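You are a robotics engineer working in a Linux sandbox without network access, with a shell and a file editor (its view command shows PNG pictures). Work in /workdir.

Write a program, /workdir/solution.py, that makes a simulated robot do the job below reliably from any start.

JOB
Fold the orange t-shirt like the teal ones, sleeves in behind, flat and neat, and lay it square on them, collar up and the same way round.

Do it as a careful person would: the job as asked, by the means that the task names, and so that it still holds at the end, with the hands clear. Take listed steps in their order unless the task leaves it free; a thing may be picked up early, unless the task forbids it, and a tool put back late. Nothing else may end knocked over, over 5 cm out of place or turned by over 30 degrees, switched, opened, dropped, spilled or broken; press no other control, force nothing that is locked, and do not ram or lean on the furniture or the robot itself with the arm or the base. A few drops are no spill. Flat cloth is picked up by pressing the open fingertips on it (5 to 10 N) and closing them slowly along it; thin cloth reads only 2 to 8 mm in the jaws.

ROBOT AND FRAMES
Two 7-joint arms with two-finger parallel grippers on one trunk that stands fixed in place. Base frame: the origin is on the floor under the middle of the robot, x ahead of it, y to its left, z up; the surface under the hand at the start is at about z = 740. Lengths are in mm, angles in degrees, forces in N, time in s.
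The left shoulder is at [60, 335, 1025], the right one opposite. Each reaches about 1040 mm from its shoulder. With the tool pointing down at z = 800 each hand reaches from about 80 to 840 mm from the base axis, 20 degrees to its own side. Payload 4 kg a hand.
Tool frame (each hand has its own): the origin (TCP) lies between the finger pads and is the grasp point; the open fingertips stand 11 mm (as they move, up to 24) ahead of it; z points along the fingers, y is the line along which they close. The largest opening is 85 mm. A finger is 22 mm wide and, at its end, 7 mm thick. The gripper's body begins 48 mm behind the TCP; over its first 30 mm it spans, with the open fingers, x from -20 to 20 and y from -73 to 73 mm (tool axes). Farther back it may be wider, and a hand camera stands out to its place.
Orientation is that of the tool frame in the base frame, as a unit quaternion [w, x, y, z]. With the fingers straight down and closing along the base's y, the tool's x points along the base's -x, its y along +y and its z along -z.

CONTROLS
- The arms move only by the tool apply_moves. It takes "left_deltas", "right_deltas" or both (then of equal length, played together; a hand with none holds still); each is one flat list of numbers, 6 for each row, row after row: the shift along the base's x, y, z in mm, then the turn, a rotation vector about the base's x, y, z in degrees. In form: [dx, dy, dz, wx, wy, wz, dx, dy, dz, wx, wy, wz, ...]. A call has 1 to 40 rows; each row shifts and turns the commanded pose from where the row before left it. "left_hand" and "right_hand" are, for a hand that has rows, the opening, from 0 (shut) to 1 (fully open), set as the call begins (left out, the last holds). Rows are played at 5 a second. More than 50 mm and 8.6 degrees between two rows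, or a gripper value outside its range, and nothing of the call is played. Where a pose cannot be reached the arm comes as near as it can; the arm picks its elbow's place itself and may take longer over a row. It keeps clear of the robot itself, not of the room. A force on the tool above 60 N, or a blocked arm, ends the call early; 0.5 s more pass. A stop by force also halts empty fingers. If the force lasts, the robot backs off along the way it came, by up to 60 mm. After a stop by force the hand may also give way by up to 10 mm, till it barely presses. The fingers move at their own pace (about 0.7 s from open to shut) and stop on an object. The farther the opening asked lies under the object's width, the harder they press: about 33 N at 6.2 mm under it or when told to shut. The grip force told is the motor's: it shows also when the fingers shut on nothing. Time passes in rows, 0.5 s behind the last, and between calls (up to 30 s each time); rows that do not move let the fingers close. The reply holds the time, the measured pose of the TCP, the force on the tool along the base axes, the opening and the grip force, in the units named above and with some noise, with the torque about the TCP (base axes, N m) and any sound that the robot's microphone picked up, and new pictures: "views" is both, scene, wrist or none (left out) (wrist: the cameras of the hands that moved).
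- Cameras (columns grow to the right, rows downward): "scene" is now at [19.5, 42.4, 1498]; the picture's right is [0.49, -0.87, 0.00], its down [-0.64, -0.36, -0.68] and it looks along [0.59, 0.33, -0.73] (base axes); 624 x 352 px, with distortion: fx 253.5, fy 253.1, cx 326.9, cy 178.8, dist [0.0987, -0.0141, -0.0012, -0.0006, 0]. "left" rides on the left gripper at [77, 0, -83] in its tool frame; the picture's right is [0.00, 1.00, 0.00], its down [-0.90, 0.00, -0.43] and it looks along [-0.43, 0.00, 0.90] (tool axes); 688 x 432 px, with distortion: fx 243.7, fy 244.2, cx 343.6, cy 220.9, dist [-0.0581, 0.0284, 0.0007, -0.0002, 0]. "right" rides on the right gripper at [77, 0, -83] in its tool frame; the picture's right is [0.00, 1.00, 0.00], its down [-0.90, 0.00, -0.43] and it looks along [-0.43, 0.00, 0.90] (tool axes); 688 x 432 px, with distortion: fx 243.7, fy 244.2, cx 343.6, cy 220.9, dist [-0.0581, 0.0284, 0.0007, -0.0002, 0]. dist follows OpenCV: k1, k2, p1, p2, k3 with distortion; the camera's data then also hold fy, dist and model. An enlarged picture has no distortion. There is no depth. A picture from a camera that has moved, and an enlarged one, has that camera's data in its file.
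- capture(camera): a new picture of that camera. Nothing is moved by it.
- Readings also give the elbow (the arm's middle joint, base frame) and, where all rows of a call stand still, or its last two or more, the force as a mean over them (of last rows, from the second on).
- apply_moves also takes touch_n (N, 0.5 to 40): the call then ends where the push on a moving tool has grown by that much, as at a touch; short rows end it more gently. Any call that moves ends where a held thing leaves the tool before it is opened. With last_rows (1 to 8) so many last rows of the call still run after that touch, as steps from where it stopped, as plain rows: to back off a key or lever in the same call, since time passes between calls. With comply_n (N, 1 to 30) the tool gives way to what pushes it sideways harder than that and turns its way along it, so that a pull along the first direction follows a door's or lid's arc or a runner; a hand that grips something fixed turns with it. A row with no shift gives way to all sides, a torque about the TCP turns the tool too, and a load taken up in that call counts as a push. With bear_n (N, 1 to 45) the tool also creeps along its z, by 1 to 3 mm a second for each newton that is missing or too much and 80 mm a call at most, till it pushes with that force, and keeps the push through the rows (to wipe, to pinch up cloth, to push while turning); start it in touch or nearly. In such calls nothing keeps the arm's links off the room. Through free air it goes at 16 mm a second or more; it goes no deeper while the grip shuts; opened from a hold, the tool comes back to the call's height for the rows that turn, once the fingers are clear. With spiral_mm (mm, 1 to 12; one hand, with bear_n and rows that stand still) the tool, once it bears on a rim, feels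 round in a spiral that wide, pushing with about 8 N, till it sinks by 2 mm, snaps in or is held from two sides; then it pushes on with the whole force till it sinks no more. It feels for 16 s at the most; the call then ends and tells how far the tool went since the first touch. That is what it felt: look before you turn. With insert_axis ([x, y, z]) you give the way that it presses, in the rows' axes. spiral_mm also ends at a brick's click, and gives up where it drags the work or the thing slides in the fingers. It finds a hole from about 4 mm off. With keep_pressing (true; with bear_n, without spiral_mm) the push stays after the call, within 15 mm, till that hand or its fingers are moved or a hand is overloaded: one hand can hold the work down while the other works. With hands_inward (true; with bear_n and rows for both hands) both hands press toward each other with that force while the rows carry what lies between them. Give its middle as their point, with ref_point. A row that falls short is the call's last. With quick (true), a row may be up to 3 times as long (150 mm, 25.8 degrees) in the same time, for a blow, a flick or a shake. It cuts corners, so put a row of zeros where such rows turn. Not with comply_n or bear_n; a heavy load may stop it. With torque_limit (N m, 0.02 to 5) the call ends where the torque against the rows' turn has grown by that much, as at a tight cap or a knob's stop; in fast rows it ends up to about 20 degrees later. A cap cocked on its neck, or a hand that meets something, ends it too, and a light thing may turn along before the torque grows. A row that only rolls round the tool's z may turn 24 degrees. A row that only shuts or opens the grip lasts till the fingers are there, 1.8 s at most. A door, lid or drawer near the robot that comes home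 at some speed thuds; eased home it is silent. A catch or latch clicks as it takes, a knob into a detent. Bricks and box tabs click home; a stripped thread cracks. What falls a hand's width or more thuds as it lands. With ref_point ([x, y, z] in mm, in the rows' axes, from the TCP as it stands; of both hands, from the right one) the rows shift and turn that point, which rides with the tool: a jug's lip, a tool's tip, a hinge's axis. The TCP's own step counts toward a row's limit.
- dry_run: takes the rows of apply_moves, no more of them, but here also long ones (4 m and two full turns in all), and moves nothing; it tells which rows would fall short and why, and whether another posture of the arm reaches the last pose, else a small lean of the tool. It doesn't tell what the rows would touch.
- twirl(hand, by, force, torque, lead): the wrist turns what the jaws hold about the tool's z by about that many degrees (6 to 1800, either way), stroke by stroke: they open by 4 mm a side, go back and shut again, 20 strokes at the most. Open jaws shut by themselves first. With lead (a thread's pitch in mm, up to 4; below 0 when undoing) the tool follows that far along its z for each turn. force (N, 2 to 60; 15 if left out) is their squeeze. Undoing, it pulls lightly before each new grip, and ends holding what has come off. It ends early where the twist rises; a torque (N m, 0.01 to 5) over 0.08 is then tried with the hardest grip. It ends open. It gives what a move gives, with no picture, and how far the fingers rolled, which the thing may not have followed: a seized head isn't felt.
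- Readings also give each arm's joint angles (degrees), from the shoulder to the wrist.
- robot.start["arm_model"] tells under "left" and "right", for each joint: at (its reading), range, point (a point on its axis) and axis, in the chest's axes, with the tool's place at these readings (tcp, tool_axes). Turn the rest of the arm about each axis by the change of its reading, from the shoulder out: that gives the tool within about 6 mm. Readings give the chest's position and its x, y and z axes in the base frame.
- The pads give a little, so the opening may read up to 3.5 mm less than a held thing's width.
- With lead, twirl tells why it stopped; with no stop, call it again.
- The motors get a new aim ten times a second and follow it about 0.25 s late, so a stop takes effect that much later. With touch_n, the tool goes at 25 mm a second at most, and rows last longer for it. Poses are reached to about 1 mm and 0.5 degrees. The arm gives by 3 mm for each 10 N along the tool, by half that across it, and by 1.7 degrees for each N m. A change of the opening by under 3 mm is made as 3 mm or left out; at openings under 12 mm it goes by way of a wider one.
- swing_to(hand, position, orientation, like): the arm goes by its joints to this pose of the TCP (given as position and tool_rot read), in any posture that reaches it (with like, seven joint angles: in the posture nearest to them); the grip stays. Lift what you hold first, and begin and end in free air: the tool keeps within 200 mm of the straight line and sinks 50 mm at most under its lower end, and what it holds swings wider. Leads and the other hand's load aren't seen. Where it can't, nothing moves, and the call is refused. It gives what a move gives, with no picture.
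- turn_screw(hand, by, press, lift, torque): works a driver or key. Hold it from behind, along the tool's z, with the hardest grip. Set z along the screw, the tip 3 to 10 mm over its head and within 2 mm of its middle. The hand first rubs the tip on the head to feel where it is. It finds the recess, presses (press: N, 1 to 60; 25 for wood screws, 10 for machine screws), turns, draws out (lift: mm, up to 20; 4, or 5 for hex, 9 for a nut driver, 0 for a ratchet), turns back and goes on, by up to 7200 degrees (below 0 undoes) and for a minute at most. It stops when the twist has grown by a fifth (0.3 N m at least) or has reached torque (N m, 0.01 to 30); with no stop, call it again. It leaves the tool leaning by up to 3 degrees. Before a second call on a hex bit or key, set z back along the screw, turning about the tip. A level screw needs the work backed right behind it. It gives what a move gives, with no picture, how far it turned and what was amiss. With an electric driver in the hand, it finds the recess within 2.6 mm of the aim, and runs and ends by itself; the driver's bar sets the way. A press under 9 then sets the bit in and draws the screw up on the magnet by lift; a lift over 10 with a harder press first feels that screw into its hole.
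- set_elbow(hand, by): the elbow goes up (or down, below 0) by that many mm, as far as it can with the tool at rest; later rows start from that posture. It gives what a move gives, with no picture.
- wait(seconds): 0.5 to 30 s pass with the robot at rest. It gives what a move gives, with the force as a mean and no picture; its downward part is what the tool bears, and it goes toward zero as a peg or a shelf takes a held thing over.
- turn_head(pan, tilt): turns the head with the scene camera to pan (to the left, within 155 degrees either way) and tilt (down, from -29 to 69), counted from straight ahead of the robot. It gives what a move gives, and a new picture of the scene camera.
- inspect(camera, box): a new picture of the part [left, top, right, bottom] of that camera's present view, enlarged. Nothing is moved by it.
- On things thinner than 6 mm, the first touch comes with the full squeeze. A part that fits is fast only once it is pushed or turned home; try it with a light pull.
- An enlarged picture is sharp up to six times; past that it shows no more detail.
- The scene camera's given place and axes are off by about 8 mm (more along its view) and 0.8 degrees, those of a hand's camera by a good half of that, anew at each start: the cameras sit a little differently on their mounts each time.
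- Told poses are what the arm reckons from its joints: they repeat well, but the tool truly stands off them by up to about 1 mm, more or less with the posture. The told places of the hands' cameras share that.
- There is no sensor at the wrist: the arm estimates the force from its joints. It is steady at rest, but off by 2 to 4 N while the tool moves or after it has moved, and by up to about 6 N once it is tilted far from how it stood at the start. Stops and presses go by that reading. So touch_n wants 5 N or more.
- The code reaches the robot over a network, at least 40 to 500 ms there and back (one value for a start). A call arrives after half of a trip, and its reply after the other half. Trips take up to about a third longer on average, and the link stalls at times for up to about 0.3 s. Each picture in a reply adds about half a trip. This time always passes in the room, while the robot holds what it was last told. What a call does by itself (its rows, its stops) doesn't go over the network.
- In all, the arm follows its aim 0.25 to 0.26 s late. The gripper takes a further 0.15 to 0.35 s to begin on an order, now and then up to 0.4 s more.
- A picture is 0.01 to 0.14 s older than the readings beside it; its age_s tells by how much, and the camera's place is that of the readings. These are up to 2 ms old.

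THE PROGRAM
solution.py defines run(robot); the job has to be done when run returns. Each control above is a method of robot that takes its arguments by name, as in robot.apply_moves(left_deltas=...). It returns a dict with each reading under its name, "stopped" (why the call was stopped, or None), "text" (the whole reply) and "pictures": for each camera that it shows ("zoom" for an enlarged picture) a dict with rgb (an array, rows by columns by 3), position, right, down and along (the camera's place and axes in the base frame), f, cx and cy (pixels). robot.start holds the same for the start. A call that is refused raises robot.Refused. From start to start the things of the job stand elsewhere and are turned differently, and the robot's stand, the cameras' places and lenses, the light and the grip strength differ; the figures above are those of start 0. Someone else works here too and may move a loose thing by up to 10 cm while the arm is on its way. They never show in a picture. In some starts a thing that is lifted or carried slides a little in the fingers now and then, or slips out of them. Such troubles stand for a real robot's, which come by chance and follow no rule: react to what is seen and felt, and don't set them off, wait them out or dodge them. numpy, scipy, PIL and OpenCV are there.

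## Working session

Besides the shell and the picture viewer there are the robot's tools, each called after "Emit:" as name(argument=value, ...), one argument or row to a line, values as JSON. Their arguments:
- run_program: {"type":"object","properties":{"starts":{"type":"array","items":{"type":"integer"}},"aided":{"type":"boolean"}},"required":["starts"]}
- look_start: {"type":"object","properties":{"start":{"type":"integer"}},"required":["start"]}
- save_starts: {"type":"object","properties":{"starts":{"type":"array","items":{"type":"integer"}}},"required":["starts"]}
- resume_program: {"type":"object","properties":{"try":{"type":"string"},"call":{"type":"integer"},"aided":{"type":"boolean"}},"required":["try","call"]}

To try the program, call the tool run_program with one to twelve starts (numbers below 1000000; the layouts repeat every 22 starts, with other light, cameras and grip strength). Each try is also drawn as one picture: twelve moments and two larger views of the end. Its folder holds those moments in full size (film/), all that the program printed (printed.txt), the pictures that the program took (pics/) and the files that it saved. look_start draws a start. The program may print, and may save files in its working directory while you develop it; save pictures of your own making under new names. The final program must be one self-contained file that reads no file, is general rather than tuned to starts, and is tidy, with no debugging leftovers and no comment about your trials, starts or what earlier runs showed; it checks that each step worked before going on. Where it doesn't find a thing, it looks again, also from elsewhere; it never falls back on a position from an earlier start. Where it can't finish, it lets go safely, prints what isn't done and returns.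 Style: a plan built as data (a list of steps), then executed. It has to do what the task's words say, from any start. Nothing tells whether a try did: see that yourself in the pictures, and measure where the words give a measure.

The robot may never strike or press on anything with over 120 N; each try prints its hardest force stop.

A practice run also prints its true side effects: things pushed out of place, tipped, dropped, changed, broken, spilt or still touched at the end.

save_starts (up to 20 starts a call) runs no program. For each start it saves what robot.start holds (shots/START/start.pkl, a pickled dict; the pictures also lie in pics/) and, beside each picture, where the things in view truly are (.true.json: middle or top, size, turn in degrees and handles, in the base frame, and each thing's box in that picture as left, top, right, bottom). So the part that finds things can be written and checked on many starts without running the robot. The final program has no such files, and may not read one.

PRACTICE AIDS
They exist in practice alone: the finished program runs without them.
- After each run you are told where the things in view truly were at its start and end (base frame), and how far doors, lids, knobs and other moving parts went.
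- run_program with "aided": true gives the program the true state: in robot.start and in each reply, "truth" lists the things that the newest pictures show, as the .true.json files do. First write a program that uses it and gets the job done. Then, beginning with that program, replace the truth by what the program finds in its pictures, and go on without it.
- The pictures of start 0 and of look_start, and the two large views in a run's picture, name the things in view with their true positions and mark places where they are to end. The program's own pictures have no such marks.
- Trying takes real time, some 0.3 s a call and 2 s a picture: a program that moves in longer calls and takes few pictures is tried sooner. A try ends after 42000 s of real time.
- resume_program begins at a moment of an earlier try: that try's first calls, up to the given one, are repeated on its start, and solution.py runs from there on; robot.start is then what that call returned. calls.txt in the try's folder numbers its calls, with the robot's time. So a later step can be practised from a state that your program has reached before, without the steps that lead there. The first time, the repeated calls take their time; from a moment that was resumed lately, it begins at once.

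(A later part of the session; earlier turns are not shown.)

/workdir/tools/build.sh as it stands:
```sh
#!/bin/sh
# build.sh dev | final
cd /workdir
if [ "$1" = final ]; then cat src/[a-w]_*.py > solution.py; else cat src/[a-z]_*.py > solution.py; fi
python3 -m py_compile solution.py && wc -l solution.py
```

```bash
cd /workdir && cat src/g_steps.py
```

```text
# ---------------------------------------------------------------- spreading

def trail(job, hand):
    """Let the shirt hang from one hand, then draw it out in a line on the table and let go."""
    arms, other = job.arms, OTHER[hand]
    sites = Sites(job.table, job.pile, [(-70, -20), (70, -20), (130, LONGEST), (-130, LONGEST)])
    way, heights = [(0, LONGEST), (0, LONGEST / 2), (0, 30), (0, 0)], [LONGEST + 10, LONGEST / 2 - 15, 25, 8]
    cost = sites.cost + sites.pinching((0, 0), (0, LONGEST - 40)).min(0)
    site = sites.frame(np.argmin(cost + (length(least_lean(hand, lifted(sites.world(way), heights))).max(1) / 25) ** 2))
    pose = arms.pose(hand)
    roll, waiting = pose[3] - bearing(hand, pose), job.aside(other, [pose, *site.world(way)])
    clear = parted(arms.poses())
    waiting[3] += clear[other][3] - bearing(other, clear[other])
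    aloft = SHOULDER[hand][:2] + min(length(pose[:2] - SHOULDER[hand][:2]), 700) * unit(bearing(hand, pose))
    arms.move(in_step(clear, *({hand: pose_at(hand, place, height, bearing(hand, place) + roll), other: waiting}
                               for place, height in zip([aloft, *site.world(way)], [LONGEST + 60, *heights]))))
    arms.release([hand])
    return site.world((0, LONGEST / 2))


def tip_pinch(tip, centre, inset=17):
    return Pinch(tip.place + inset * unit(tip.inward), tip.inward + 90, 35, camera_side=heading(tip.place - centre))


def shake_out(job):
    """Take the shirt by one tip, near the collar if it is folded, so that all its folds fall out."""
    shirt, pile = job.shirt, job.pile
    collar = unit(pile.angle) * (pile.outside(shirt.centre) < 0)
    choices = [({hand: tip_pinch(tip, shirt.centre, 12)}, tip) for tip in shirt.tips(0.48) for hand in HANDS
               if job.table.outside(tip.place) < -5]
    if not choices:
        raise Setback("the shirt shows no tip to take it by")
    pinches, tip = min(choices, key=lambda c: pinch_poses(c[0])[1] + 20 * c[1].cover - c[1].place @ collar / 5)
    (hand, pinch), = pinches.items()
    thickness = job.pile_height + 25 if pile.outside(pinch.place) < 30 else 8
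    job.take(pinches, 30, thickness, hover=150)
    job.look_at_shirt(trail(job, hand), 570)


def held_pair(middle, angle, span, height, yaws):
    """Both hands holding a line of cloth; `yaws` are counted from that line."""
    poses = {hand: pose_at(hand, middle + SIDE[hand] * span / 2 * unit(angle), height, yaws[hand] + angle)
             for hand in HANDS}
    return {hand: raised(pose, corner_drop(pose[4:])) for hand, pose in poses.items()}


def lay_out(job, plan, span, stretch, **grip):
    """Lift the shirt and lay it out, with the hands `span` apart or, with `stretch`, as far as the cloth lets them."""
    arms, site, angle, drop = job.arms, plan.site, plan.angle, plan.drop
    left, right = (plan.pinches[hand].place for hand in HANDS)
    middle, apart, first, run = (left + right) / 2, length(left - right), pair_angle(left, right), drop + 50
    poses = job.take(plan.pinches, **grip)
    yaws = {hand: poses[hand][3] - first for hand in HANDS}
    aloft, turned = (middle + site.world((0, run))) / 2, np.clip((first + angle) / 2, 50, 130)
    aloft[0] = min(aloft[0], 520)
    slack = np.clip(apart - 25, min(apart + 20, 230), 440) if stretch else span
    room = max(span - slack, 0) + 50 * stretch
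    wide = held_pair(aloft, turned, slack + room, drop + 15, yaws)
    arms.move(in_step({hand: shifted(hand, poses[hand], -SIDE[hand] * unit(first), 80) for hand in HANDS},
                      {hand: shifted(hand, wide[hand], -SIDE[hand] * room / 2 * unit(turned)) for hand in HANDS}))
    arms.check_hold(HANDS)
    if stretch:
        span = arms.stretch(turned, span)
    arms.move(in_step(*(held_pair(place, line, span, drop + 15, yaws)
                        for place, line in ((aloft, turned), (site.world((0, run)), angle)))))
    arms.check_hold(HANDS)
    arms.move(in_step(*(held_pair(site.world((0, y)), angle, span, height, yaws)
                        for y, height in ((run / 2 + 15, drop / 2), (50, 30), (0, 7)))))
    arms.release(HANDS)


def farthest_tips(shirt):
    return max(itertools.combinations(shirt.tips(), 2), key=lambda pair: length(pair[0].place - pair[1].place),
               default=None)


def open_out(job):
    """Lay the shirt out by two of its corners, print up, or failing those by the two tips farthest apart."""
    shirt, way = job.shirt, None
    pairs = {name: pair for name, pair in free_pairs(shirt).items() if name != "hem"}
    name = next(iter(pairs), None)
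    given = [tip_pinch(tip, shirt.centre) for tip in pairs.get(name) or farthest_tips(shirt)]
    pinches, _ = handed(given)
    if name:
        left, right = CORNER_PAIRS[name][::1 if pinches["left"] is given[0] else -1]
        way = keeping_face(left, right, np.array([0, 200])) ^ face_down(shirt)
    elif len(shirt.print) > 50:  # between the sleeves, the print lies to one side and the body to the other
        way = 1 - keeping_face(pinches["left"].place, pinches["right"].place, shirt.print.mean(0))
    sites = Sites(job.table, job.pile, [(-230, -20), (230, -20), (180, 330), (-180, 330)])
    later = sites.pinching((-140, 280), (140, 280), 0).min(0) + sites.pinching((-220, 0), (220, 0)).min(0) / 4
    plan = plan_laying(pinches, sites, 210, 360, way, later)
    lay_out(job, plan, 410, stretch=True, opening=30, hover=140)
    job.look_at_shirt(plan.site.world((0, 150)), 530, plan.site.angle)


def lay_by_hem(job):
    """Lay the shirt out by the two corners of its hem."""
    shirt = job.shirt
    ends = np.array([tip.place for tip in free_pairs(shirt)["hem"]])
    up = heading(ends[1] - ends[0]) + 90
    hem = Frame(ends.mean(0), up if (shirt.centre - ends[0]) @ unit(up) > 0 else up + 180)
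    half = length(ends[1] - ends[0]) / 2 - HEM_GRIP[0]
    pinches, _ = handed([Pinch(shirt.edge(hem.world((x, 40)), hem.angle + 180, HEM_GRIP[1]), hem.angle + 90, 20)
                         for x in (-half, half)])
    sites = Sites(job.table, job.pile, SHIRT)
    # The wrists roll least if the end that is to point away from the robot goes to the hand farther from the pile.
    collar_left = (hands_at(job.pile) == HANDS) == (job.pile.origin[1] < job.table.origin[1])
    later = np.min([sites.pinching((x, 10), (x, 400)) for x in (-85, 85)], 0)
    later[int(not collar_left)] += 8
    way = keeping_face(pinches["left"].place, pinches["right"].place, shirt.centre)
    plan = plan_laying(pinches, sites, 140, 440, way, later.min(0))
    lay_out(job, plan, 2 * (HEM[0] - HEM_GRIP[0]) - 8, stretch=True, opening=HEM_OPENING)
    job.look_at_shirt(plan.site.world((0, 205)), 570, plan.site.angle)


HEM_GRIP, HEM_OPENING = (17, 15), 34

# ---------------------------------------------------------------- folding

FOLD_LINE = (74, 85)  # from the middle, at hem and shoulder; wide flaps at the hem stay shut when the strip hangs
SECOND_NARROWER, TAUT, SIDE_OPENING = 7, 6, 38
SECOND_UP = [(0.08, 0.28), (0.42, 0.7), (0.92, 0.93), (0.92, 0.93)]
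SECOND_DOWN = [(0.72, 0.78), (0.32, 0.38), (0.08, 0.14), (0, 0.045)]


def fold_line(y):
    return np.interp(y, [0, 420], FOLD_LINE)


def folded_outline(sides):
    outline = along_outline(SHIRT, 6)
    for side in sides:
        outline[:, 0] = side * np.minimum(side * outline[:, 0], fold_line(outline[:, 1]))
    return outline


def fold_line_ends(job, side, narrower=0):
    """The places to pinch on a side's fold line, at the hem and at the shoulder."""
    ends = job.frame.world([(side * (fold_line(y) - narrower), y) for y in (0, 420)])
    return [job.shirt.edge(ends.mean(0), heading(end - ends.mean(0)), inset) for end, inset in zip(ends, (18, 13))]


def halving_pinches(job, strip, half):
    """The pinches to either side of a strip's middle, each leaning as its hand will have to at the pile."""
    goal = Frame(job.pile.world((0, -job.pile.size[1] / 2)), job.pile.angle)
    grips = np.array([(-half if hand == hands_at(job.pile)[0] else half, 0) for hand in HANDS])
    turn, pinches = pair_angle(*goal.world(grips)) - pair_angle(*strip.world(grips)), {}
    for hand, grip in zip(HANDS, grips):
        lean = pose_at(hand, goal.world(grip + [0, 100]), job.pile_height + 100, 0)[4:] @ goal.axes()[0]
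        pinches[hand] = Pinch(strip.world(grip), strip.angle, 8, [(goal.world(grip), turn)],
                              lean=np.clip(lean, -28, 28) * strip.axes()[0])
    return pinches


def plan_first_side(job, side, hands):
    """How to lay the shirt down on one side, held on that side's fold line by these hands at hem and shoulder."""
    ends = fold_line_ends(job, side)
    pinches = {hand: Pinch(place, job.frame.angle + 90, 9) for hand, place in zip(hands, ends)}
    left, right = (pinches[hand].place for hand in HANDS)
    half, width = length(left - right) / 2, fold_line(210)

    def on_site(points):
        points = np.asarray(points, float)
        return np.stack([side * (points[..., 1] - 18 - half), width - side * points[..., 0]], -1)

    def exact(site):
        strip = Frame(site.world(on_site((0, 210))), site.angle - 90 * side)
        return (handed([Pinch(place, site.angle, 9) for place in site.world(other_line)])[1]
                + pinch_poses(halving_pinches(job, strip, 56))[1])

    other_line = on_site([(-side * width, 18), (-side * width, 410)])
    sites = Sites(job.table, job.pile, on_site(np.minimum(SHIRT, [width, np.inf]) * [side, 1]))
    rough = sites.pinching(*on_site([(-56, 210), (56, 210)]))[int(hands_at(job.pile) != HANDS)]
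    rough += sites.pinching(*other_line).min(0) + share_out(left[None], right[None])[0]
    return plan_laying(pinches, sites, half, 330, keeping_face(left, right, job.shirt.centre), rough, exact)


def fold_first_side(job):
    """Lift the shirt on one fold line, so that this side falls in behind, and lay it down on that side."""
    plan = min((plan_first_side(job, side, hands) for side in (-1, 1) for hands in (HANDS, HANDS[::-1])),
               key=lambda plan: plan.cost)
    span = length(plan.pinches["left"].place - plan.pinches["right"].place) + TAUT
    lay_out(job, plan, span, stretch=False, opening=SIDE_OPENING, thinnest=2.7)
    job.look_at_shirt(plan.site.world((0, 150)), 430, plan.site.angle)


def fold_second_side(job):
    """Lift the other fold line until its sleeve hangs free, then lay it back down over the sleeve."""
    arms, frame, side = job.arms, job.frame, -job.folded[0]
    inward = unit(frame.angle + 90 * side)
    pinches, _ = handed([Pinch(place, frame.angle + 90, 9, later=[(place + 160 * inward, 0)])
                         for place in fold_line_ends(job, side, SECOND_NARROWER)])
    poses = job.take(pinches, SIDE_OPENING, thinnest=2.7)
    apart = TAUT / 2 * unit(heading(poses["left"] - poses["right"]))
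    places = {hand: frame.world(np.clip(frame.local(pose[:2]), [-200, 35], [200, 385])) for hand, pose in poses.items()}
    widths = {hand: length(job.shirt.edge(place, heading(inward)) - place) for hand, place in places.items()}

    def way(shares):
        """Through places given across and above the strip, as shares of its width."""
        return in_step(*({hand: shifted(hand, pose, SIDE[hand] * apart + x * widths[hand] * inward, z * widths[hand])
                          for hand, pose in poses.items()} for x, z in shares))

    arms.move(way(SECOND_UP), pace=0.8)
    arms.check_hold(HANDS)
    arms.move(way(SECOND_DOWN), pace=0.7)
    arms.release(HANDS)
    job.look_at_shirt(frame.world((0, 215)), 330, frame.angle + 90)


HALF_INSET, HALF_OPENING, HALF_FORCE, HALF_SWEEP = 30, 50, 8, 0
HALF_UP = [(0, 60), (0, 280)]
HALF_DOWN = [(256, 240, 0), (228, 212, 0), (126, 135, 6), (54, 55, 16), (28, 11, 20)]


def into_reach(tips, pivot):
    """The two hands' places, swung about a pivot in their common plane until both arms reach them."""
    axis = np.cross(*(tips - pivot))
    for angle in sorted(np.arange(-24, 24.1, 0.5), key=abs):
        swung = pivot + Rotation.from_rotvec(angle * axis / length(axis), degrees=True).apply(tips - pivot)
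        if all(length(tip - SHOULDER[hand]) < TIP_REACH for hand, tip in zip(HANDS, swung)):
            return swung
    raise Setback("the pile is out of reach")


def fold_onto_pile(job):
    """Lift the strip at its middle so that it hangs double, and lay it on the pile with the hem underneath."""
    job.look_at_pile(job.pile.origin)
    arms, frame, pile, top = job.arms, job.frame, job.pile, job.pile_height
    fold = frame.world((0, frame.local(job.shirt.outline)[:, 1].max() - pile.size[1]))
    edges = np.array([job.shirt.edge(fold, frame.angle + turn) for turn in (90, -90)])
    strip, goal = Frame(edges.mean(0), frame.angle), Frame(pile.world((0, -pile.size[1] / 2)), pile.angle)
    pinches = halving_pinches(job, strip, max(length(edges[1] - edges[0]) / 2 - HALF_INSET, 54))
    grips = strip.local([pinches[hand].place for hand in HANDS])
    first = pair_angle(*strip.world(grips))
    turn = pair_angle(*goal.world(grips)) - first
    poses = job.take(pinches, HALF_OPENING, 6, force=HALF_FORCE, thinnest=4)

    def station(at, ahead, height, tilt=0, laying=False):
        """The hands over a frame, `ahead` toward the collar and with the fingers tilted that way."""
        tips = lifted(at.world(grips + [0, ahead]), height)
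        if laying:
            collar = lifted(at.world((0, pile.size[1])), top)
            tips = into_reach(tips, collar + (collar - tips.mean(0)) / 4)
        line = pair_angle(*tips)
        placed = {hand: pose_at(hand, tip[:2], tip[2] - TABLE_Z, poses[hand][3] + line - first,
                                poses[hand][4:] @ strip.axes().T @ at.axes() + tilt * unit(at.angle))
                  for hand, tip in zip(HANDS, tips)}
        return {hand: raised(pose, corner_drop(pose[4:])) for hand, pose in placed.items()}

    def laying():
        return [station(goal, ahead, top + height, tilt, True) for ahead, height, tilt in HALF_DOWN]

    arms.move(in_step(*(station(strip, *place) for place in HALF_UP)), pace=0.7)
    arms.check_hold(HANDS)
    start, end = strip.world((0, HALF_UP[-1][0])), np.mean([pose[:2] for pose in laying()[0].values()], 0)
    over = [station(Frame(start + share * (end - start), strip.angle + share * turn), 0, top + HALF_DOWN[0][1])
            for share in (0.25, 0.5, 0.75)]
    arms.move(in_step(*over, *2 * laying()[:1]), pace=0.8, views="wrist")
    arms.check_hold(HANDS)
    shift, twist = job.teal.drift(job.views(arms.reading))
    moved = length(shift) > 15 or abs(twist) > 6
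    if moved:
        goal = Frame(pile.origin + shift - pile.size[1] / 2 * unit(pile.angle + twist), pile.angle + twist)
    arms.move(in_step(*laying()[0 if moved else 1:]), pace=0.56)
    short = goal.local((arms.pose("left") + arms.pose("right"))[:2] / 2)[0]
    hands = list(HANDS)
    if abs(short) > 10:  # the far hand lets go and the near one draws the fold the rest of the way
        near = hands_at(pile)[int(short < 0)]
        arms.release([OTHER[near]], 30)
        arms.move({near: [shifted(near, arms.pose(near), -short * goal.axes()[0])]}, pace=0.3)
        hands = [near]
    arms.release(hands, 30, -HALF_SWEEP * unit(goal.angle))
    job.pile = Box(goal.world((0, pile.size[1] / 2)), goal.angle, pile.size)
    job.look_at_shirt(job.pile.origin, 345, goal.angle)
```

```bash
cd /workdir && cat src/h_run.py src/x_dev.py
```

```text
# ---------------------------------------------------------------- checks

def within_reach(job):
    shirt, tips = job.shirt, farthest_tips(job.shirt)
    if tips is None or job.pile.outside(shirt.outline).min() < 0 or job.table.outside(shirt.outline).max() > -3:
        return False
    pinches = [tip_pinch(tip, shirt.centre) for tip in tips]
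    return all(job.pile.outside(pinch.place) > 40 for pinch in pinches) and handed(pinches)[1] < 1000


def hem_is_free(job):
    pairs = free_pairs(job.shirt)
    return "hem" in pairs and not (len(pairs) > 1 and face_down(job.shirt))


def lies_smooth(job, choices, tolerance, print_share):
    """Whether the shirt lies print up with one of these choices of sides folded; if so, notes how."""
    if len(job.shirt.print) < print_share * PRINT.size.prod() / CELL ** 2:
        return False
    for sides in choices:
        frame, departure = match_outline(job.shirt, folded_outline(sides))
        if departure < tolerance:
            job.frame, job.folded = frame, sides
            return True
    return False


def lies_on_pile(job):
    """Whether the shirt is a rectangle of the pile's size, square on it, with its print where theirs is."""
    shirt, pile = job.shirt, job.pile
    if pile.outside(shirt.outline).max() > 24 or len(shirt.print) < 0.65 * len(job.teal.print):
        return False
    own, squared = Box.around(shirt.outline), Box.around(shirt.outline, pile.angle)
    teal = morph(shirt.view.sample(shirt.view.colours()["teal"], shirt.places, job.teal.z) > 0.5, cv2.MORPH_OPEN, 2)
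    chest = squared.local(shirt.print.mean(0))
    return bool(np.abs(squared.size - pile.size - 5).max() < 25 and abs(wrap(own.angle - pile.angle, 90)) < 9
                and squared.outside(shirt.places[teal]).max(initial=0) < 22 and shirt.area > 0.8 * own.size.prod()
                and abs(chest[0]) < 22 and -50 < chest[1] < -5)


# ---------------------------------------------------------------- the plan

@dataclass(frozen=True)
class Step:
    aim: str
    do: Callable
    done: Callable


SHAKE_OUT = Step("bring the shirt clear of the pile and within reach of both hands", shake_out, within_reach)
PLAN = [
    Step("find the table and the pile", find_pile, lambda job: job.pile_height is not None),
    Step("find the orange shirt", find_shirt, lambda job: job.shirt is not None),
    SHAKE_OUT,
    Step("open it out", open_out, hem_is_free),
    Step("lay it flat, print up", lay_by_hem, lambda job: lies_smooth(job, [()], 30, 0.36)),
    Step("fold one side in behind", fold_first_side, lambda job: lies_smooth(job, [(-1,), (1,)], 26, 0.5)),
    Step("fold the other side in behind", fold_second_side, lambda job: lies_smooth(job, [(-1, 1)], 18, 0.62)),
    Step("fold it in half and lay it square on the pile", fold_onto_pile, lies_on_pile),
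]
TIME_LIMIT, STEP_TIME, MOST_STEPS, MOST_TRIES = 1500, 60, 60, 3


def steps_left(job):
    """The steps after the last one whose aim holds in the latest pictures."""
    judged = len(PLAN) if job.shirt else 1
    return PLAN[next((k for k in range(judged, 0, -1) if PLAN[k - 1].done(job)), 0):]


def let_go(job):
    """Put down whatever the hands hold without dropping it, and draw them back."""
    arms = job.arms
    aloft = [hand for hand in HANDS if arms.holds(hand) and arms.pose(hand)[2] > TABLE_Z + 70]
    if aloft:
        hand = max(aloft, key=lambda hand: SIDE[hand] * arms.pose(hand)[1])
        with contextlib.suppress(Setback, job.robot.Refused):
            arms.grip([OTHER[hand]], 40)
            trail(job, hand)
            return
        with contextlib.suppress(Setback, job.robot.Refused):
            arms.move({hand: [shifted(hand, arms.pose(hand), up=TABLE_Z + 110 - arms.pose(hand)[2])]})
    with contextlib.suppress(Setback, job.robot.Refused):
        if min(arms.width(hand) for hand in HANDS) < FULL_OPENING - 10:
            arms.release(HANDS, 30)


def run(robot):
    job, left = Job(robot), PLAN
    for _ in range(MOST_STEPS):
        if not left or job.arms.reading["t"] + STEP_TIME * len(left) > TIME_LIMIT:
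            break
        step = SHAKE_OUT if job.shirt and job.tries[left[0]] >= MOST_TRIES else left[0]
        if step is SHAKE_OUT:
            job.tries.clear()
        job.tries[step] += 1
        print(f"Step: {step.aim}")
        try:
            step.do(job)
        except (Setback, robot.Refused) as setback:
            print(f"  Setback: {setback}")
            let_go(job)
            job.shirt = None
        left = steps_left(job)
    with contextlib.suppress(Setback, robot.Refused):
        job.arms.travel({hand: overlooking(hand) for hand in HANDS})
    print("Not done: " + "; ".join(step.aim for step in left) if left else "Done: the shirt lies folded on the pile.")
# ---- DEV layer
import time, json, traceback, pickle, sys
np.set_printoptions(precision=1, suppress=True, linewidth=250, legacy="1.25")
T0 = time.time(); STEP = [""]; JOB = []; P = {}; LOOKS = []; GHOST = {}
def log(*a):
    with open("log.txt", "a") as f: _print(*a, file=f)
_print = print
def print(*a): log("PRINT", *a)
class Halt(Exception): pass
class Spy:
    def __init__(s, robot):
        s.r = robot; s.start = robot.start; s.Refused = robot.Refused; s.n = 0; s.orange = None; s.teal = None; s.last = robot.start; s.note(robot.start)
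    def note(s, r):
        for t in r.get("truth") or []:
            if "orange" in t["name"]: s.orange = t
        teal = [t for t in r.get("truth") or [] if "teal" in t["name"]]
        if teal: s.teal = teal
        if "left_position" in r: s.last = r
    def __getattr__(s, name):
        def call(**kw):
            s.n += 1
            if P.get("ghost"): ghost_before(s, kw)
            elif name == "apply_moves" and "views" not in kw and min(s.last[h + "_gripper_width"] for h in HANDS) < 20 and "left_hand" not in kw and "right_hand" not in kw: kw["views"] = "both"
            try: r = getattr(s.r, name)(**kw)
            except s.Refused as e:
                log("REFUSED", name, e); raise
            if P.get("ghost"): ghost_after(r)
            s.note(r); text = ""
            if "left_position" in r and name not in ("capture", "inspect"):
                a = Arms(s); a.reading = r
                text = " ".join(f"{h[0]}:{np.round(a.pose(h) - [0, 0, 740, 0, 0, 0]).astype(int).tolist()} F{np.round(r[h + '_contact_force']).astype(int).tolist()} w{r[h + '_gripper_width']} j3={r[h + '_joint angles'][2]:.0f}".replace(", ", ",") for h in HANDS if h + "_deltas" in kw or kw.get("hand") == h)
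            rows = len(kw.get("left_deltas") or kw.get("right_deltas") or []) // 6
            if name not in ("capture", "inspect"): log(f"#{s.n} [{time.time() - T0:.0f}s t={r.get('t')}] {name.replace('apply_moves', 'mv')}{rows or ''}", *[k for k in ("bear_n", "touch_n") if k in kw], text, r.get("stopped") or "",
                *[f"{k[:20]}: {str(v)[:110]}" for k, v in r.items() if (len(k) > 22 or "sound" in k) and "allow" not in k])
            return r
        return call
def record(job, s, tag=None):
    rec = dict(step=tag or STEP[0], colour=s.colour, n=job.robot.n, cam=s.view.camera, zoom=dict(s.view.picture), pose=job.arms.pose(s.view.camera), mounts=job.mounts, near=s.centre, truth=job.robot.orange, teal=job.robot.teal, z=s.z,
               frame=job.frame and (job.frame.origin, job.frame.angle), pile=job.pile and (job.pile.origin, job.pile.angle, job.pile.size), table=(job.table.origin, job.table.angle, job.table.size))
    LOOKS.append(1); pickle.dump(rec, open(f"look{len(LOOKS):02d}.pkl", "wb"))
    log("LOOK", len(LOOKS), s.colour, s.centre, s.area, len(s.print), job.robot.orange if s.colour == "orange" else job.robot.teal)
def hook(owner, name, after):
    f = owner[name] if isinstance(owner, dict) else getattr(owner, name)
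    def g(*a, **k):
        r = f(*a, **k); after(r, *a, **k); return r
    owner.__setitem__(name, g) if isinstance(owner, dict) else setattr(owner, name, g)
hook(Job, "__init__", lambda r, job, robot: JOB.insert(0, job))
hook(Job, "look", lambda s, job, *a, **k: record(job, s))
hook(Sighting, "drift", lambda r, s, v: log("drift", s.colour, *r))
hook(globals(), "plan_laying", lambda r, *a: log("site", r.site.origin.round(), r.site.angle, r.angle, "%.1f" % r.cost))
hook(globals(), "plan_first_side", lambda r, job, side, hands: setattr(r, "side", side))
hook(globals(), "match_outline", lambda r, s, o: r[1] < 45 and log("CHECK", np.ptp(o[:, 0]).round(), round(r[1]), len(s.print), r[0].local(s.print.mean(0))))
hook(globals(), "free_pairs", lambda r, s: log("free", list(r), s.area >= 65000 and (round(fit_shirt(s).misfit, 2), face_down(s))))
hook(globals(), "pinch_poses", lambda r, p: sys._getframe(2).f_code.co_name == "take" and log("pinch cost %.1f" % r[1]))
def named(step):
    def do(job):
        STEP[0] = step.do.__name__; log("==", STEP[0])
        if job.arms.reading["t"] > P.get("cap", 9999): raise Halt("time cap")
        TRACE.append(STEP[0].replace("fold_", "").replace("_side", "").replace("_out", "").replace("lay_by_", "").replace("find_", "?"))
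        try: step.do(job)
        except Setback as e: TRACE.append(f"!({str(e)[:50]})"); raise
        if STEP[0] == "find_pile": log("PILE", job.table, job.pile, job.pile_height)
        if STEP[0] in AFTER: AFTER[STEP[0]](job)
    return replace(step, do=do)
TRACE = []; AFTER = {}
_k = PLAN.index(SHAKE_OUT); PLAN = [named(s) for s in PLAN]; SHAKE_OUT = PLAN[_k]
# ghost cloth
def ghost_before(spy, kw):
    kw.pop("bear_n", None)
    if kw.pop("touch_n", None):
        kw.pop("last_rows"); n = max(int(((445 if STEP[0] == "open_out" else 290) - JOB[0].arms.span()) / 10), 1)
        for h in HANDS: kw[h + "_deltas"] = kw[h + "_deltas"][:6 * n]
def ghost_after(r):
    for h in HANDS:
        if r.get(h + "_gripper_width", 9) < 4: r[h + "_gripper_width"] = 4.5
    for cam, p in r.get("pictures", {}).items() if GHOST else ():
        cam = GHOST["cam"] = GHOST["cam"] if cam == "zoom" else cam
        v = View(cam, p, JOB[0].mounts[cam]); im = v.rgb.copy(); c = v.colours()
        if c["bare"].any(): im[morph(hull(largest(c["orange"])), cv2.MORPH_DILATE, 6)] = np.median(im[c["bare"]], 0)
        for poly, col in ((GHOST["poly"], (200, 140, 30)), (GHOST["print"], (60, 80, 150))): cv2.fillPoly(im, [np.int32(v.project(along_outline(poly, 10), GHOST["z"]))], col)
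        p["rgb"] = im
def install_ghost():
    las, move = Job.look_at_shirt, Arms.move
    def look_at_shirt(job, near, distance=530, yaw=None):
        k, side = STEP[0], getattr(sys._getframe(1).f_locals.get("plan"), "side", 1)
        if k != "find_shirt":
            F, poly, pr = {"open_out": (yaw, np.minimum(SHIRT, [999, 300]) * [1, -1] + [0, 150], np.minimum(PRINT.corners(), [999, 295]) * [1, -1] + [0, 150]),
                "shake_out": (0, [(0, -230), (100, 70), (40, 250), (-70, 150)], [(0, 0), (9, 0), (9, 9)]),
                "lay_by_hem": (yaw, SHIRT - [0, 220], PRINT.corners() - [0, 220]),
                "fold_first_side": ((yaw or 0) - 90 * side, folded_outline([side]) + [70 * side, -210], PRINT.corners() + [70 * side, -210]),
                "fold_second_side": ((yaw or 0) - 90, folded_outline([-1, 1]) * [1.05, 1] - [0, 215], PRINT.corners() - [0, 215]),
                "fold_onto_pile": (yaw, [(-95, -112), (95, -112), (95, 112), (-95, 112)], PRINT.corners() - [0, 325])}[k]
            F = Frame(np.array(near), F); GHOST.update(poly=F.world(poly), print=F.world(pr), z=792 if k == "fold_onto_pile" else 744, cam="left")
        las(job, near, distance, yaw)
    def clamp(arms, ways, *a, **k):
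        pile = JOB[0].pile
        return move(arms, {h: [p if pile and pile.outside(p[:2]) < 20 else np.maximum(p, [-9e3, -9e3, TABLE_Z + 90, -9e3, -9e3, -9e3]) for p in w] for h, w in ways.items()}, *a, **k)
    Job.look_at_shirt = look_at_shirt
    if P["ghost"] == 1: Arms.move = clamp
_run = run
def run(robot):
    robot = Spy(robot); GHOST.clear(); TRACE.clear()
    if VARIANTS: P.update(VARIANTS[min(VARIANTS, key=lambda k: abs(PANS[k] - robot.start["head pan, tilt"][0]))])
    log(P); globals().update({k: v for k, v in P.items() if k.isupper()})
    if P.get("ghost") and not P.get("installed"): install_ghost(); P["installed"] = 1
    try: _run(robot)
    except Exception as e:
        log(traceback.format_exc()); TRACE.append(repr(e)[:100])
    _print("t", robot.last["t"], "real", int(time.time() - T0), *TRACE[2:])
PANS = [29.3, -27.5, -4.9, -48.7, 10.5, 0.4, -20.5, -4.2, -1.2, -31.9, 4.8, -25.6, -5.3, 14.7, -34.7, 11.7, -25.4, -7.0, -21.1, 5.6, -22.2, 6.8]
VARIANTS = {}
```

```bash
cd /workdir && sh tools/build.sh && tail -3 solution.py
```

```text
1562 solution.py
PANS = [29.3, -27.5, -4.9, -48.7, 10.5, 0.4, -20.5, -4.2, -1.2, -31.9, 4.8, -25.6, -5.3, 14.7, -34.7, 11.7, -25.4, -7.0, -21.1, 5.6, -22.2, 6.8]
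VARIANTS = {}
P.update(ghost=1, cap=260)
```

Emit:
run_program(
  starts=[0,3,9,11,16,20,1,2,6,14,13,18],
  aided=true,
)

```text
start 0: the program ran to its end; ended at 273 s after 112 calls; force stops 0; side effects: none; picture: runs/015_start0/film.png
truly, at the start (base frame, mm): orange t-shirt middle [577.0, 426.0, 775.0], its own corners (two of the hem, then the upper outer ends) [[574.0, 380.0, 743.0], [588.0, 419.0, 741.0], [656.0, 458.0, 741.0], [472.0, 425.0, 741.0]], the middle of its top edge [572.0, 481.0, 746.0], 21% lying open; folded teal t-shirt middle [637.0, -76.0, 771.0], turned -66.0 degrees; folded teal t-shirt middle [644.0, -69.0, 750.0], turned -68.0 degrees
truly, at the end (base frame, mm): orange t-shirt middle [578.0, 422.0, 772.0], its own corners (two of the hem, then the upper outer ends) [[574.0, 380.0, 743.0], [588.0, 419.0, 741.0], [656.0, 458.0, 741.0], [472.0, 426.0, 741.0]], the middle of its top edge [573.0, 480.0, 747.0], 21% lying open; folded teal t-shirt middle [637.0, -76.0, 771.0], turned -66.0 degrees; folded teal t-shirt middle [644.0, -69.0, 750.0], turned -68.0 degrees
t 272.8 real 681 open hem first !(the hands would meet) ?shirt first second onto_pile !(a move ended early (stopped in row 15 (right hand)) Halt('time cap')

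start 3: the program ran to its end; ended at 208 s after 103 calls; force stops 0; side effects: none; picture: runs/015_start3/film.png
truly, at the start (base frame, mm): orange t-shirt middle [561.0, -367.0, 775.0], its own corners (two of the hem, then the upper outer ends) [[572.0, -412.0, 743.0], [574.0, -370.0, 741.0], [627.0, -313.0, 741.0], [461.0, -399.0, 741.0]], the middle of its top edge [540.0, -315.0, 746.0], 20% lying open; folded teal t-shirt middle [614.0, -637.0, 771.0], turned -67.0 degrees; folded teal t-shirt middle [621.0, -630.0, 750.0], turned -70.0 degrees
truly, at the end (base frame, mm): orange t-shirt middle [561.0, -367.0, 775.0], its own corners (two of the hem, then the upper outer ends) [[572.0, -412.0, 743.0], [574.0, -370.0, 741.0], [627.0, -313.0, 741.0], [461.0, -399.0, 741.0]], the middle of its top edge [540.0, -315.0, 746.0], 20% lying open
t 208.1 real 529 open hem first second onto_pile

start 9: the program ran to its end; ended at 233 s after 99 calls; force stops 0; side effects: none; picture: runs/015_start9/film.png
truly, at the start (base frame, mm): orange t-shirt middle [587.0, -131.0, 775.0], its own corners (two of the hem, then the upper outer ends) [[583.0, -177.0, 743.0], [598.0, -138.0, 741.0], [667.0, -100.0, 741.0], [482.0, -129.0, 741.0]], the middle of its top edge [584.0, -75.0, 746.0], 21% lying open; folded teal t-shirt middle [610.0, -425.0, 771.0], turned -118.0 degrees; folded teal t-shirt middle [618.0, -421.0, 750.0], turned -121.0 degrees
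truly, at the end (base frame, mm): orange t-shirt middle [518.0, -114.0, 771.0], its own corners (two of the hem, then the upper outer ends) [[494.0, -150.0, 744.0], [542.0, -120.0, 742.0], [633.0, -93.0, 741.0], [423.0, -116.0, 741.0]], the middle of its top edge [519.0, -45.0, 742.0], 22% lying open
t 232.9 real 671 open hem first second onto_pile

start 11: the program ran to its end; ended at 268 s after 132 calls; force stops 0; side effects: none; picture: runs/015_start11/film.png
truly, at the start (base frame, mm): orange t-shirt middle [665.0, -389.0, 775.0], its own corners (two of the hem, then the upper outer ends) [[662.0, -343.0, 743.0], [654.0, -384.0, 741.0], [591.0, -432.0, 741.0], [769.0, -374.0, 741.0]], the middle of its top edge [677.0, -443.0, 746.0], 21% lying open; folded teal t-shirt middle [569.0, -14.0, 771.0], turned 114.0 degrees; folded teal t-shirt middle [561.0, -20.0, 750.0], turned 111.0 degrees
truly, at the end (base frame, mm): orange t-shirt middle [666.0, -389.0, 775.0], its own corners (two of the hem, then the upper outer ends) [[662.0, -343.0, 743.0], [654.0, -384.0, 741.0], [591.0, -432.0, 741.0], [769.0, -374.0, 741.0]], the middle of its top edge [677.0, -443.0, 746.0], 21% lying open
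t 267.6 real 701 open hem first second onto_pile !(the hands would meet) ?shirt onto_pile !(the hands would meet) ?shirt onto_pile !(the hands would meet) ?shirt shake Halt('time cap')

start 16: the program ran to its end; ended at 214 s after 102 calls; force stops 0; side effects: none; picture: runs/015_start16/film.png
truly, at the start (base frame, mm): orange t-shirt middle [579.0, -344.0, 775.0], its own corners (two of the hem, then the upper outer ends) [[582.0, -390.0, 743.0], [591.0, -349.0, 741.0], [652.0, -301.0, 741.0], [475.0, -360.0, 741.0]], the middle of its top edge [566.0, -290.0, 746.0], 21% lying open
truly, at the end (base frame, mm): orange t-shirt middle [583.0, -346.0, 772.0], its own corners (two of the hem, then the upper outer ends) [[582.0, -390.0, 743.0], [591.0, -349.0, 741.0], [652.0, -300.0, 741.0], [475.0, -360.0, 741.0]], the middle of its top edge [567.0, -291.0, 746.0], 21% lying open
t 214.4 real 526 open hem first second onto_pile

start 20: the program ran to its end; ended at 263 s after 118 calls; force stops 0; side effects: none; picture: runs/015_start20/film.png
truly, at the start (base frame, mm): orange t-shirt middle [662.0, -381.0, 775.0], its own corners (two of the hem, then the upper outer ends) [[654.0, -336.0, 743.0], [650.0, -377.0, 741.0], [592.0, -431.0, 741.0], [764.0, -356.0, 741.0]], the middle of its top edge [679.0, -433.0, 746.0], 20% lying open; folded teal t-shirt middle [608.0, 85.0, 771.0], turned 88.0 degrees; folded teal t-shirt middle [598.0, 84.0, 750.0], turned 85.0 degrees
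truly, at the end (base frame, mm): orange t-shirt middle [700.0, -388.0, 760.0], its own corners (two of the hem, then the upper outer ends) [[669.0, -382.0, 759.0], [618.0, -439.0, 746.0], [549.0, -450.0, 743.0], [640.0, -339.0, 741.0]], the middle of its top edge [637.0, -419.0, 742.0], 25% lying open
t 262.4 real 794 open !(the hands would meet) ?shirt open !(the hands would meet) ?shirt open hem first second onto_pile !(the left hand fell short) ?shirt Halt('time cap')

start 1: the program ran to its end; ended at 202 s after 100 calls; force stops 0; side effects: none; picture: runs/015_start1/film.png
truly, at the start (base frame, mm): orange t-shirt middle [484.0, -248.0, 775.0], its own corners (two of the hem, then the upper outer ends) [[494.0, -293.0, 743.0], [497.0, -251.0, 741.0], [551.0, -195.0, 741.0], [384.0, -278.0, 741.0]], the middle of its top edge [464.0, -196.0, 746.0], 21% lying open; folded teal t-shirt middle [373.0, -551.0, 771.0], turned -83.0 degrees; folded teal t-shirt middle [385.0, -541.0, 750.0], turned -85.0 degrees
truly, at the end (base frame, mm): orange t-shirt middle [484.0, -248.0, 775.0], its own corners (two of the hem, then the upper outer ends) [[494.0, -293.0, 743.0], [497.0, -251.0, 741.0], [551.0, -195.0, 741.0], [384.0, -278.0, 741.0]], the middle of its top edge [464.0, -196.0, 746.0], 21% lying open
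t 201.5 real 447 open hem first second onto_pile

start 2: the program ran to its end; ended at 209 s after 99 calls; force stops 0; side effects: none; picture: runs/015_start2/film.png
truly, at the start (base frame, mm): orange t-shirt middle [522.0, 23.0, 775.0], its own corners (two of the hem, then the upper outer ends) [[534.0, -21.0, 743.0], [535.0, 20.0, 741.0], [587.0, 78.0, 741.0], [423.0, -10.0, 741.0]], the middle of its top edge [501.0, 74.0, 746.0], 21% lying open; folded teal t-shirt middle [393.0, -397.0, 771.0], turned -68.0 degrees; folded teal t-shirt middle [401.0, -389.0, 750.0], turned -71.0 degrees
truly, at the end (base frame, mm): orange t-shirt middle [537.0, -37.0, 756.0], its own corners (two of the hem, then the upper outer ends) [[584.0, -9.0, 742.0], [494.0, -1.0, 742.0], [376.0, 78.0, 741.0], [552.0, -55.0, 741.0]], the middle of its top edge [417.0, -59.0, 750.0], 35% lying open; folded teal t-shirt middle [393.0, -397.0, 771.0], turned -68.0 degrees
t 208.6 real 627 open hem first second onto_pile

start 6: the program ran to its end; ended at 216 s after 99 calls; force stops 0; side effects: none; picture: runs/015_start6/film.png
truly, at the start (base frame, mm): orange t-shirt middle [544.0, -128.0, 775.0], its own corners (two of the hem, then the upper outer ends) [[548.0, -174.0, 743.0], [557.0, -133.0, 741.0], [618.0, -85.0, 741.0], [441.0, -143.0, 741.0]], the middle of its top edge [532.0, -74.0, 746.0], 21% lying open; folded teal t-shirt middle [539.0, -402.0, 771.0], turned -95.0 degrees; folded teal t-shirt middle [549.0, -404.0, 750.0], turned -98.0 degrees
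truly, at the end (base frame, mm): orange t-shirt middle [544.0, -128.0, 775.0], its own corners (two of the hem, then the upper outer ends) [[548.0, -174.0, 743.0], [557.0, -133.0, 741.0], [618.0, -85.0, 741.0], [441.0, -143.0, 741.0]], the middle of its top edge [532.0, -74.0, 746.0], 21% lying open; folded teal t-shirt middle [539.0, -402.0, 771.0], turned -95.0 degrees
t 215.9 real 541 open hem first second onto_pile

start 14: the program ran to its end; ended at 250 s after 100 calls; force stops 0; side effects: none; picture: runs/015_start14/film.png
truly, at the start (base frame, mm): orange t-shirt middle [424.0, -190.0, 775.0], its own corners (two of the hem, then the upper outer ends) [[441.0, -233.0, 743.0], [437.0, -191.0, 741.0], [483.0, -128.0, 741.0], [330.0, -234.0, 741.0]], the middle of its top edge [397.0, -141.0, 746.0], 21% lying open; folded teal t-shirt middle [399.0, -553.0, 771.0], turned -80.0 degrees; folded teal t-shirt middle [410.0, -541.0, 750.0], turned -83.0 degrees
truly, at the end (base frame, mm): orange t-shirt middle [424.0, -190.0, 775.0], its own corners (two of the hem, then the upper outer ends) [[441.0, -233.0, 743.0], [437.0, -191.0, 741.0], [483.0, -128.0, 741.0], [330.0, -234.0, 741.0]], the middle of its top edge [397.0, -141.0, 746.0], 21% lying open
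t 249.9 real 540 open hem first second onto_pile

start 13: the program ran to its end; ended at 232 s after 99 calls; force stops 0; side effects: none; picture: runs/015_start13/film.png
truly, at the start (base frame, mm): orange t-shirt middle [399.0, 56.0, 775.0], its own corners (two of the hem, then the upper outer ends) [[406.0, 10.0, 743.0], [411.0, 51.0, 741.0], [469.0, 104.0, 741.0], [297.0, 33.0, 741.0]], the middle of its top edge [383.0, 109.0, 746.0], 21% lying open; folded teal t-shirt middle [368.0, -247.0, 771.0], turned -91.0 degrees; folded teal t-shirt middle [378.0, -244.0, 750.0], turned -93.0 degrees
truly, at the end (base frame, mm): orange t-shirt middle [378.0, 40.0, 767.0], its own corners (two of the hem, then the upper outer ends) [[405.0, -3.0, 743.0], [405.0, 47.0, 741.0], [469.0, 104.0, 741.0], [290.0, 34.0, 741.0]], the middle of its top edge [371.0, 107.0, 748.0], 23% lying open
t 232.2 real 584 open hem first second onto_pile

start 18: the program ran to its end; ended at 226 s after 98 calls; force stops 0; side effects: none; picture: runs/015_start18/film.png
truly, at the start (base frame, mm): orange t-shirt middle [628.0, -129.0, 775.0], its own corners (two of the hem, then the upper outer ends) [[636.0, -174.0, 743.0], [640.0, -133.0, 741.0], [697.0, -78.0, 741.0], [527.0, -155.0, 741.0]], the middle of its top edge [610.0, -77.0, 746.0], 21% lying open; folded teal t-shirt middle [546.0, -364.0, 771.0], turned -108.0 degrees; folded teal t-shirt middle [556.0, -362.0, 750.0], turned -110.0 degrees
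truly, at the end (base frame, mm): orange t-shirt middle [628.0, -129.0, 775.0], its own corners (two of the hem, then the upper outer ends) [[636.0, -174.0, 743.0], [640.0, -133.0, 741.0], [697.0, -78.0, 741.0], [527.0, -155.0, 741.0]], the middle of its top edge [610.0, -77.0, 746.0], 21% lying open; folded teal t-shirt middle [546.0, -364.0, 771.0], turned -108.0 degrees
t 226.1 real 582 open hem first second onto_pile
```

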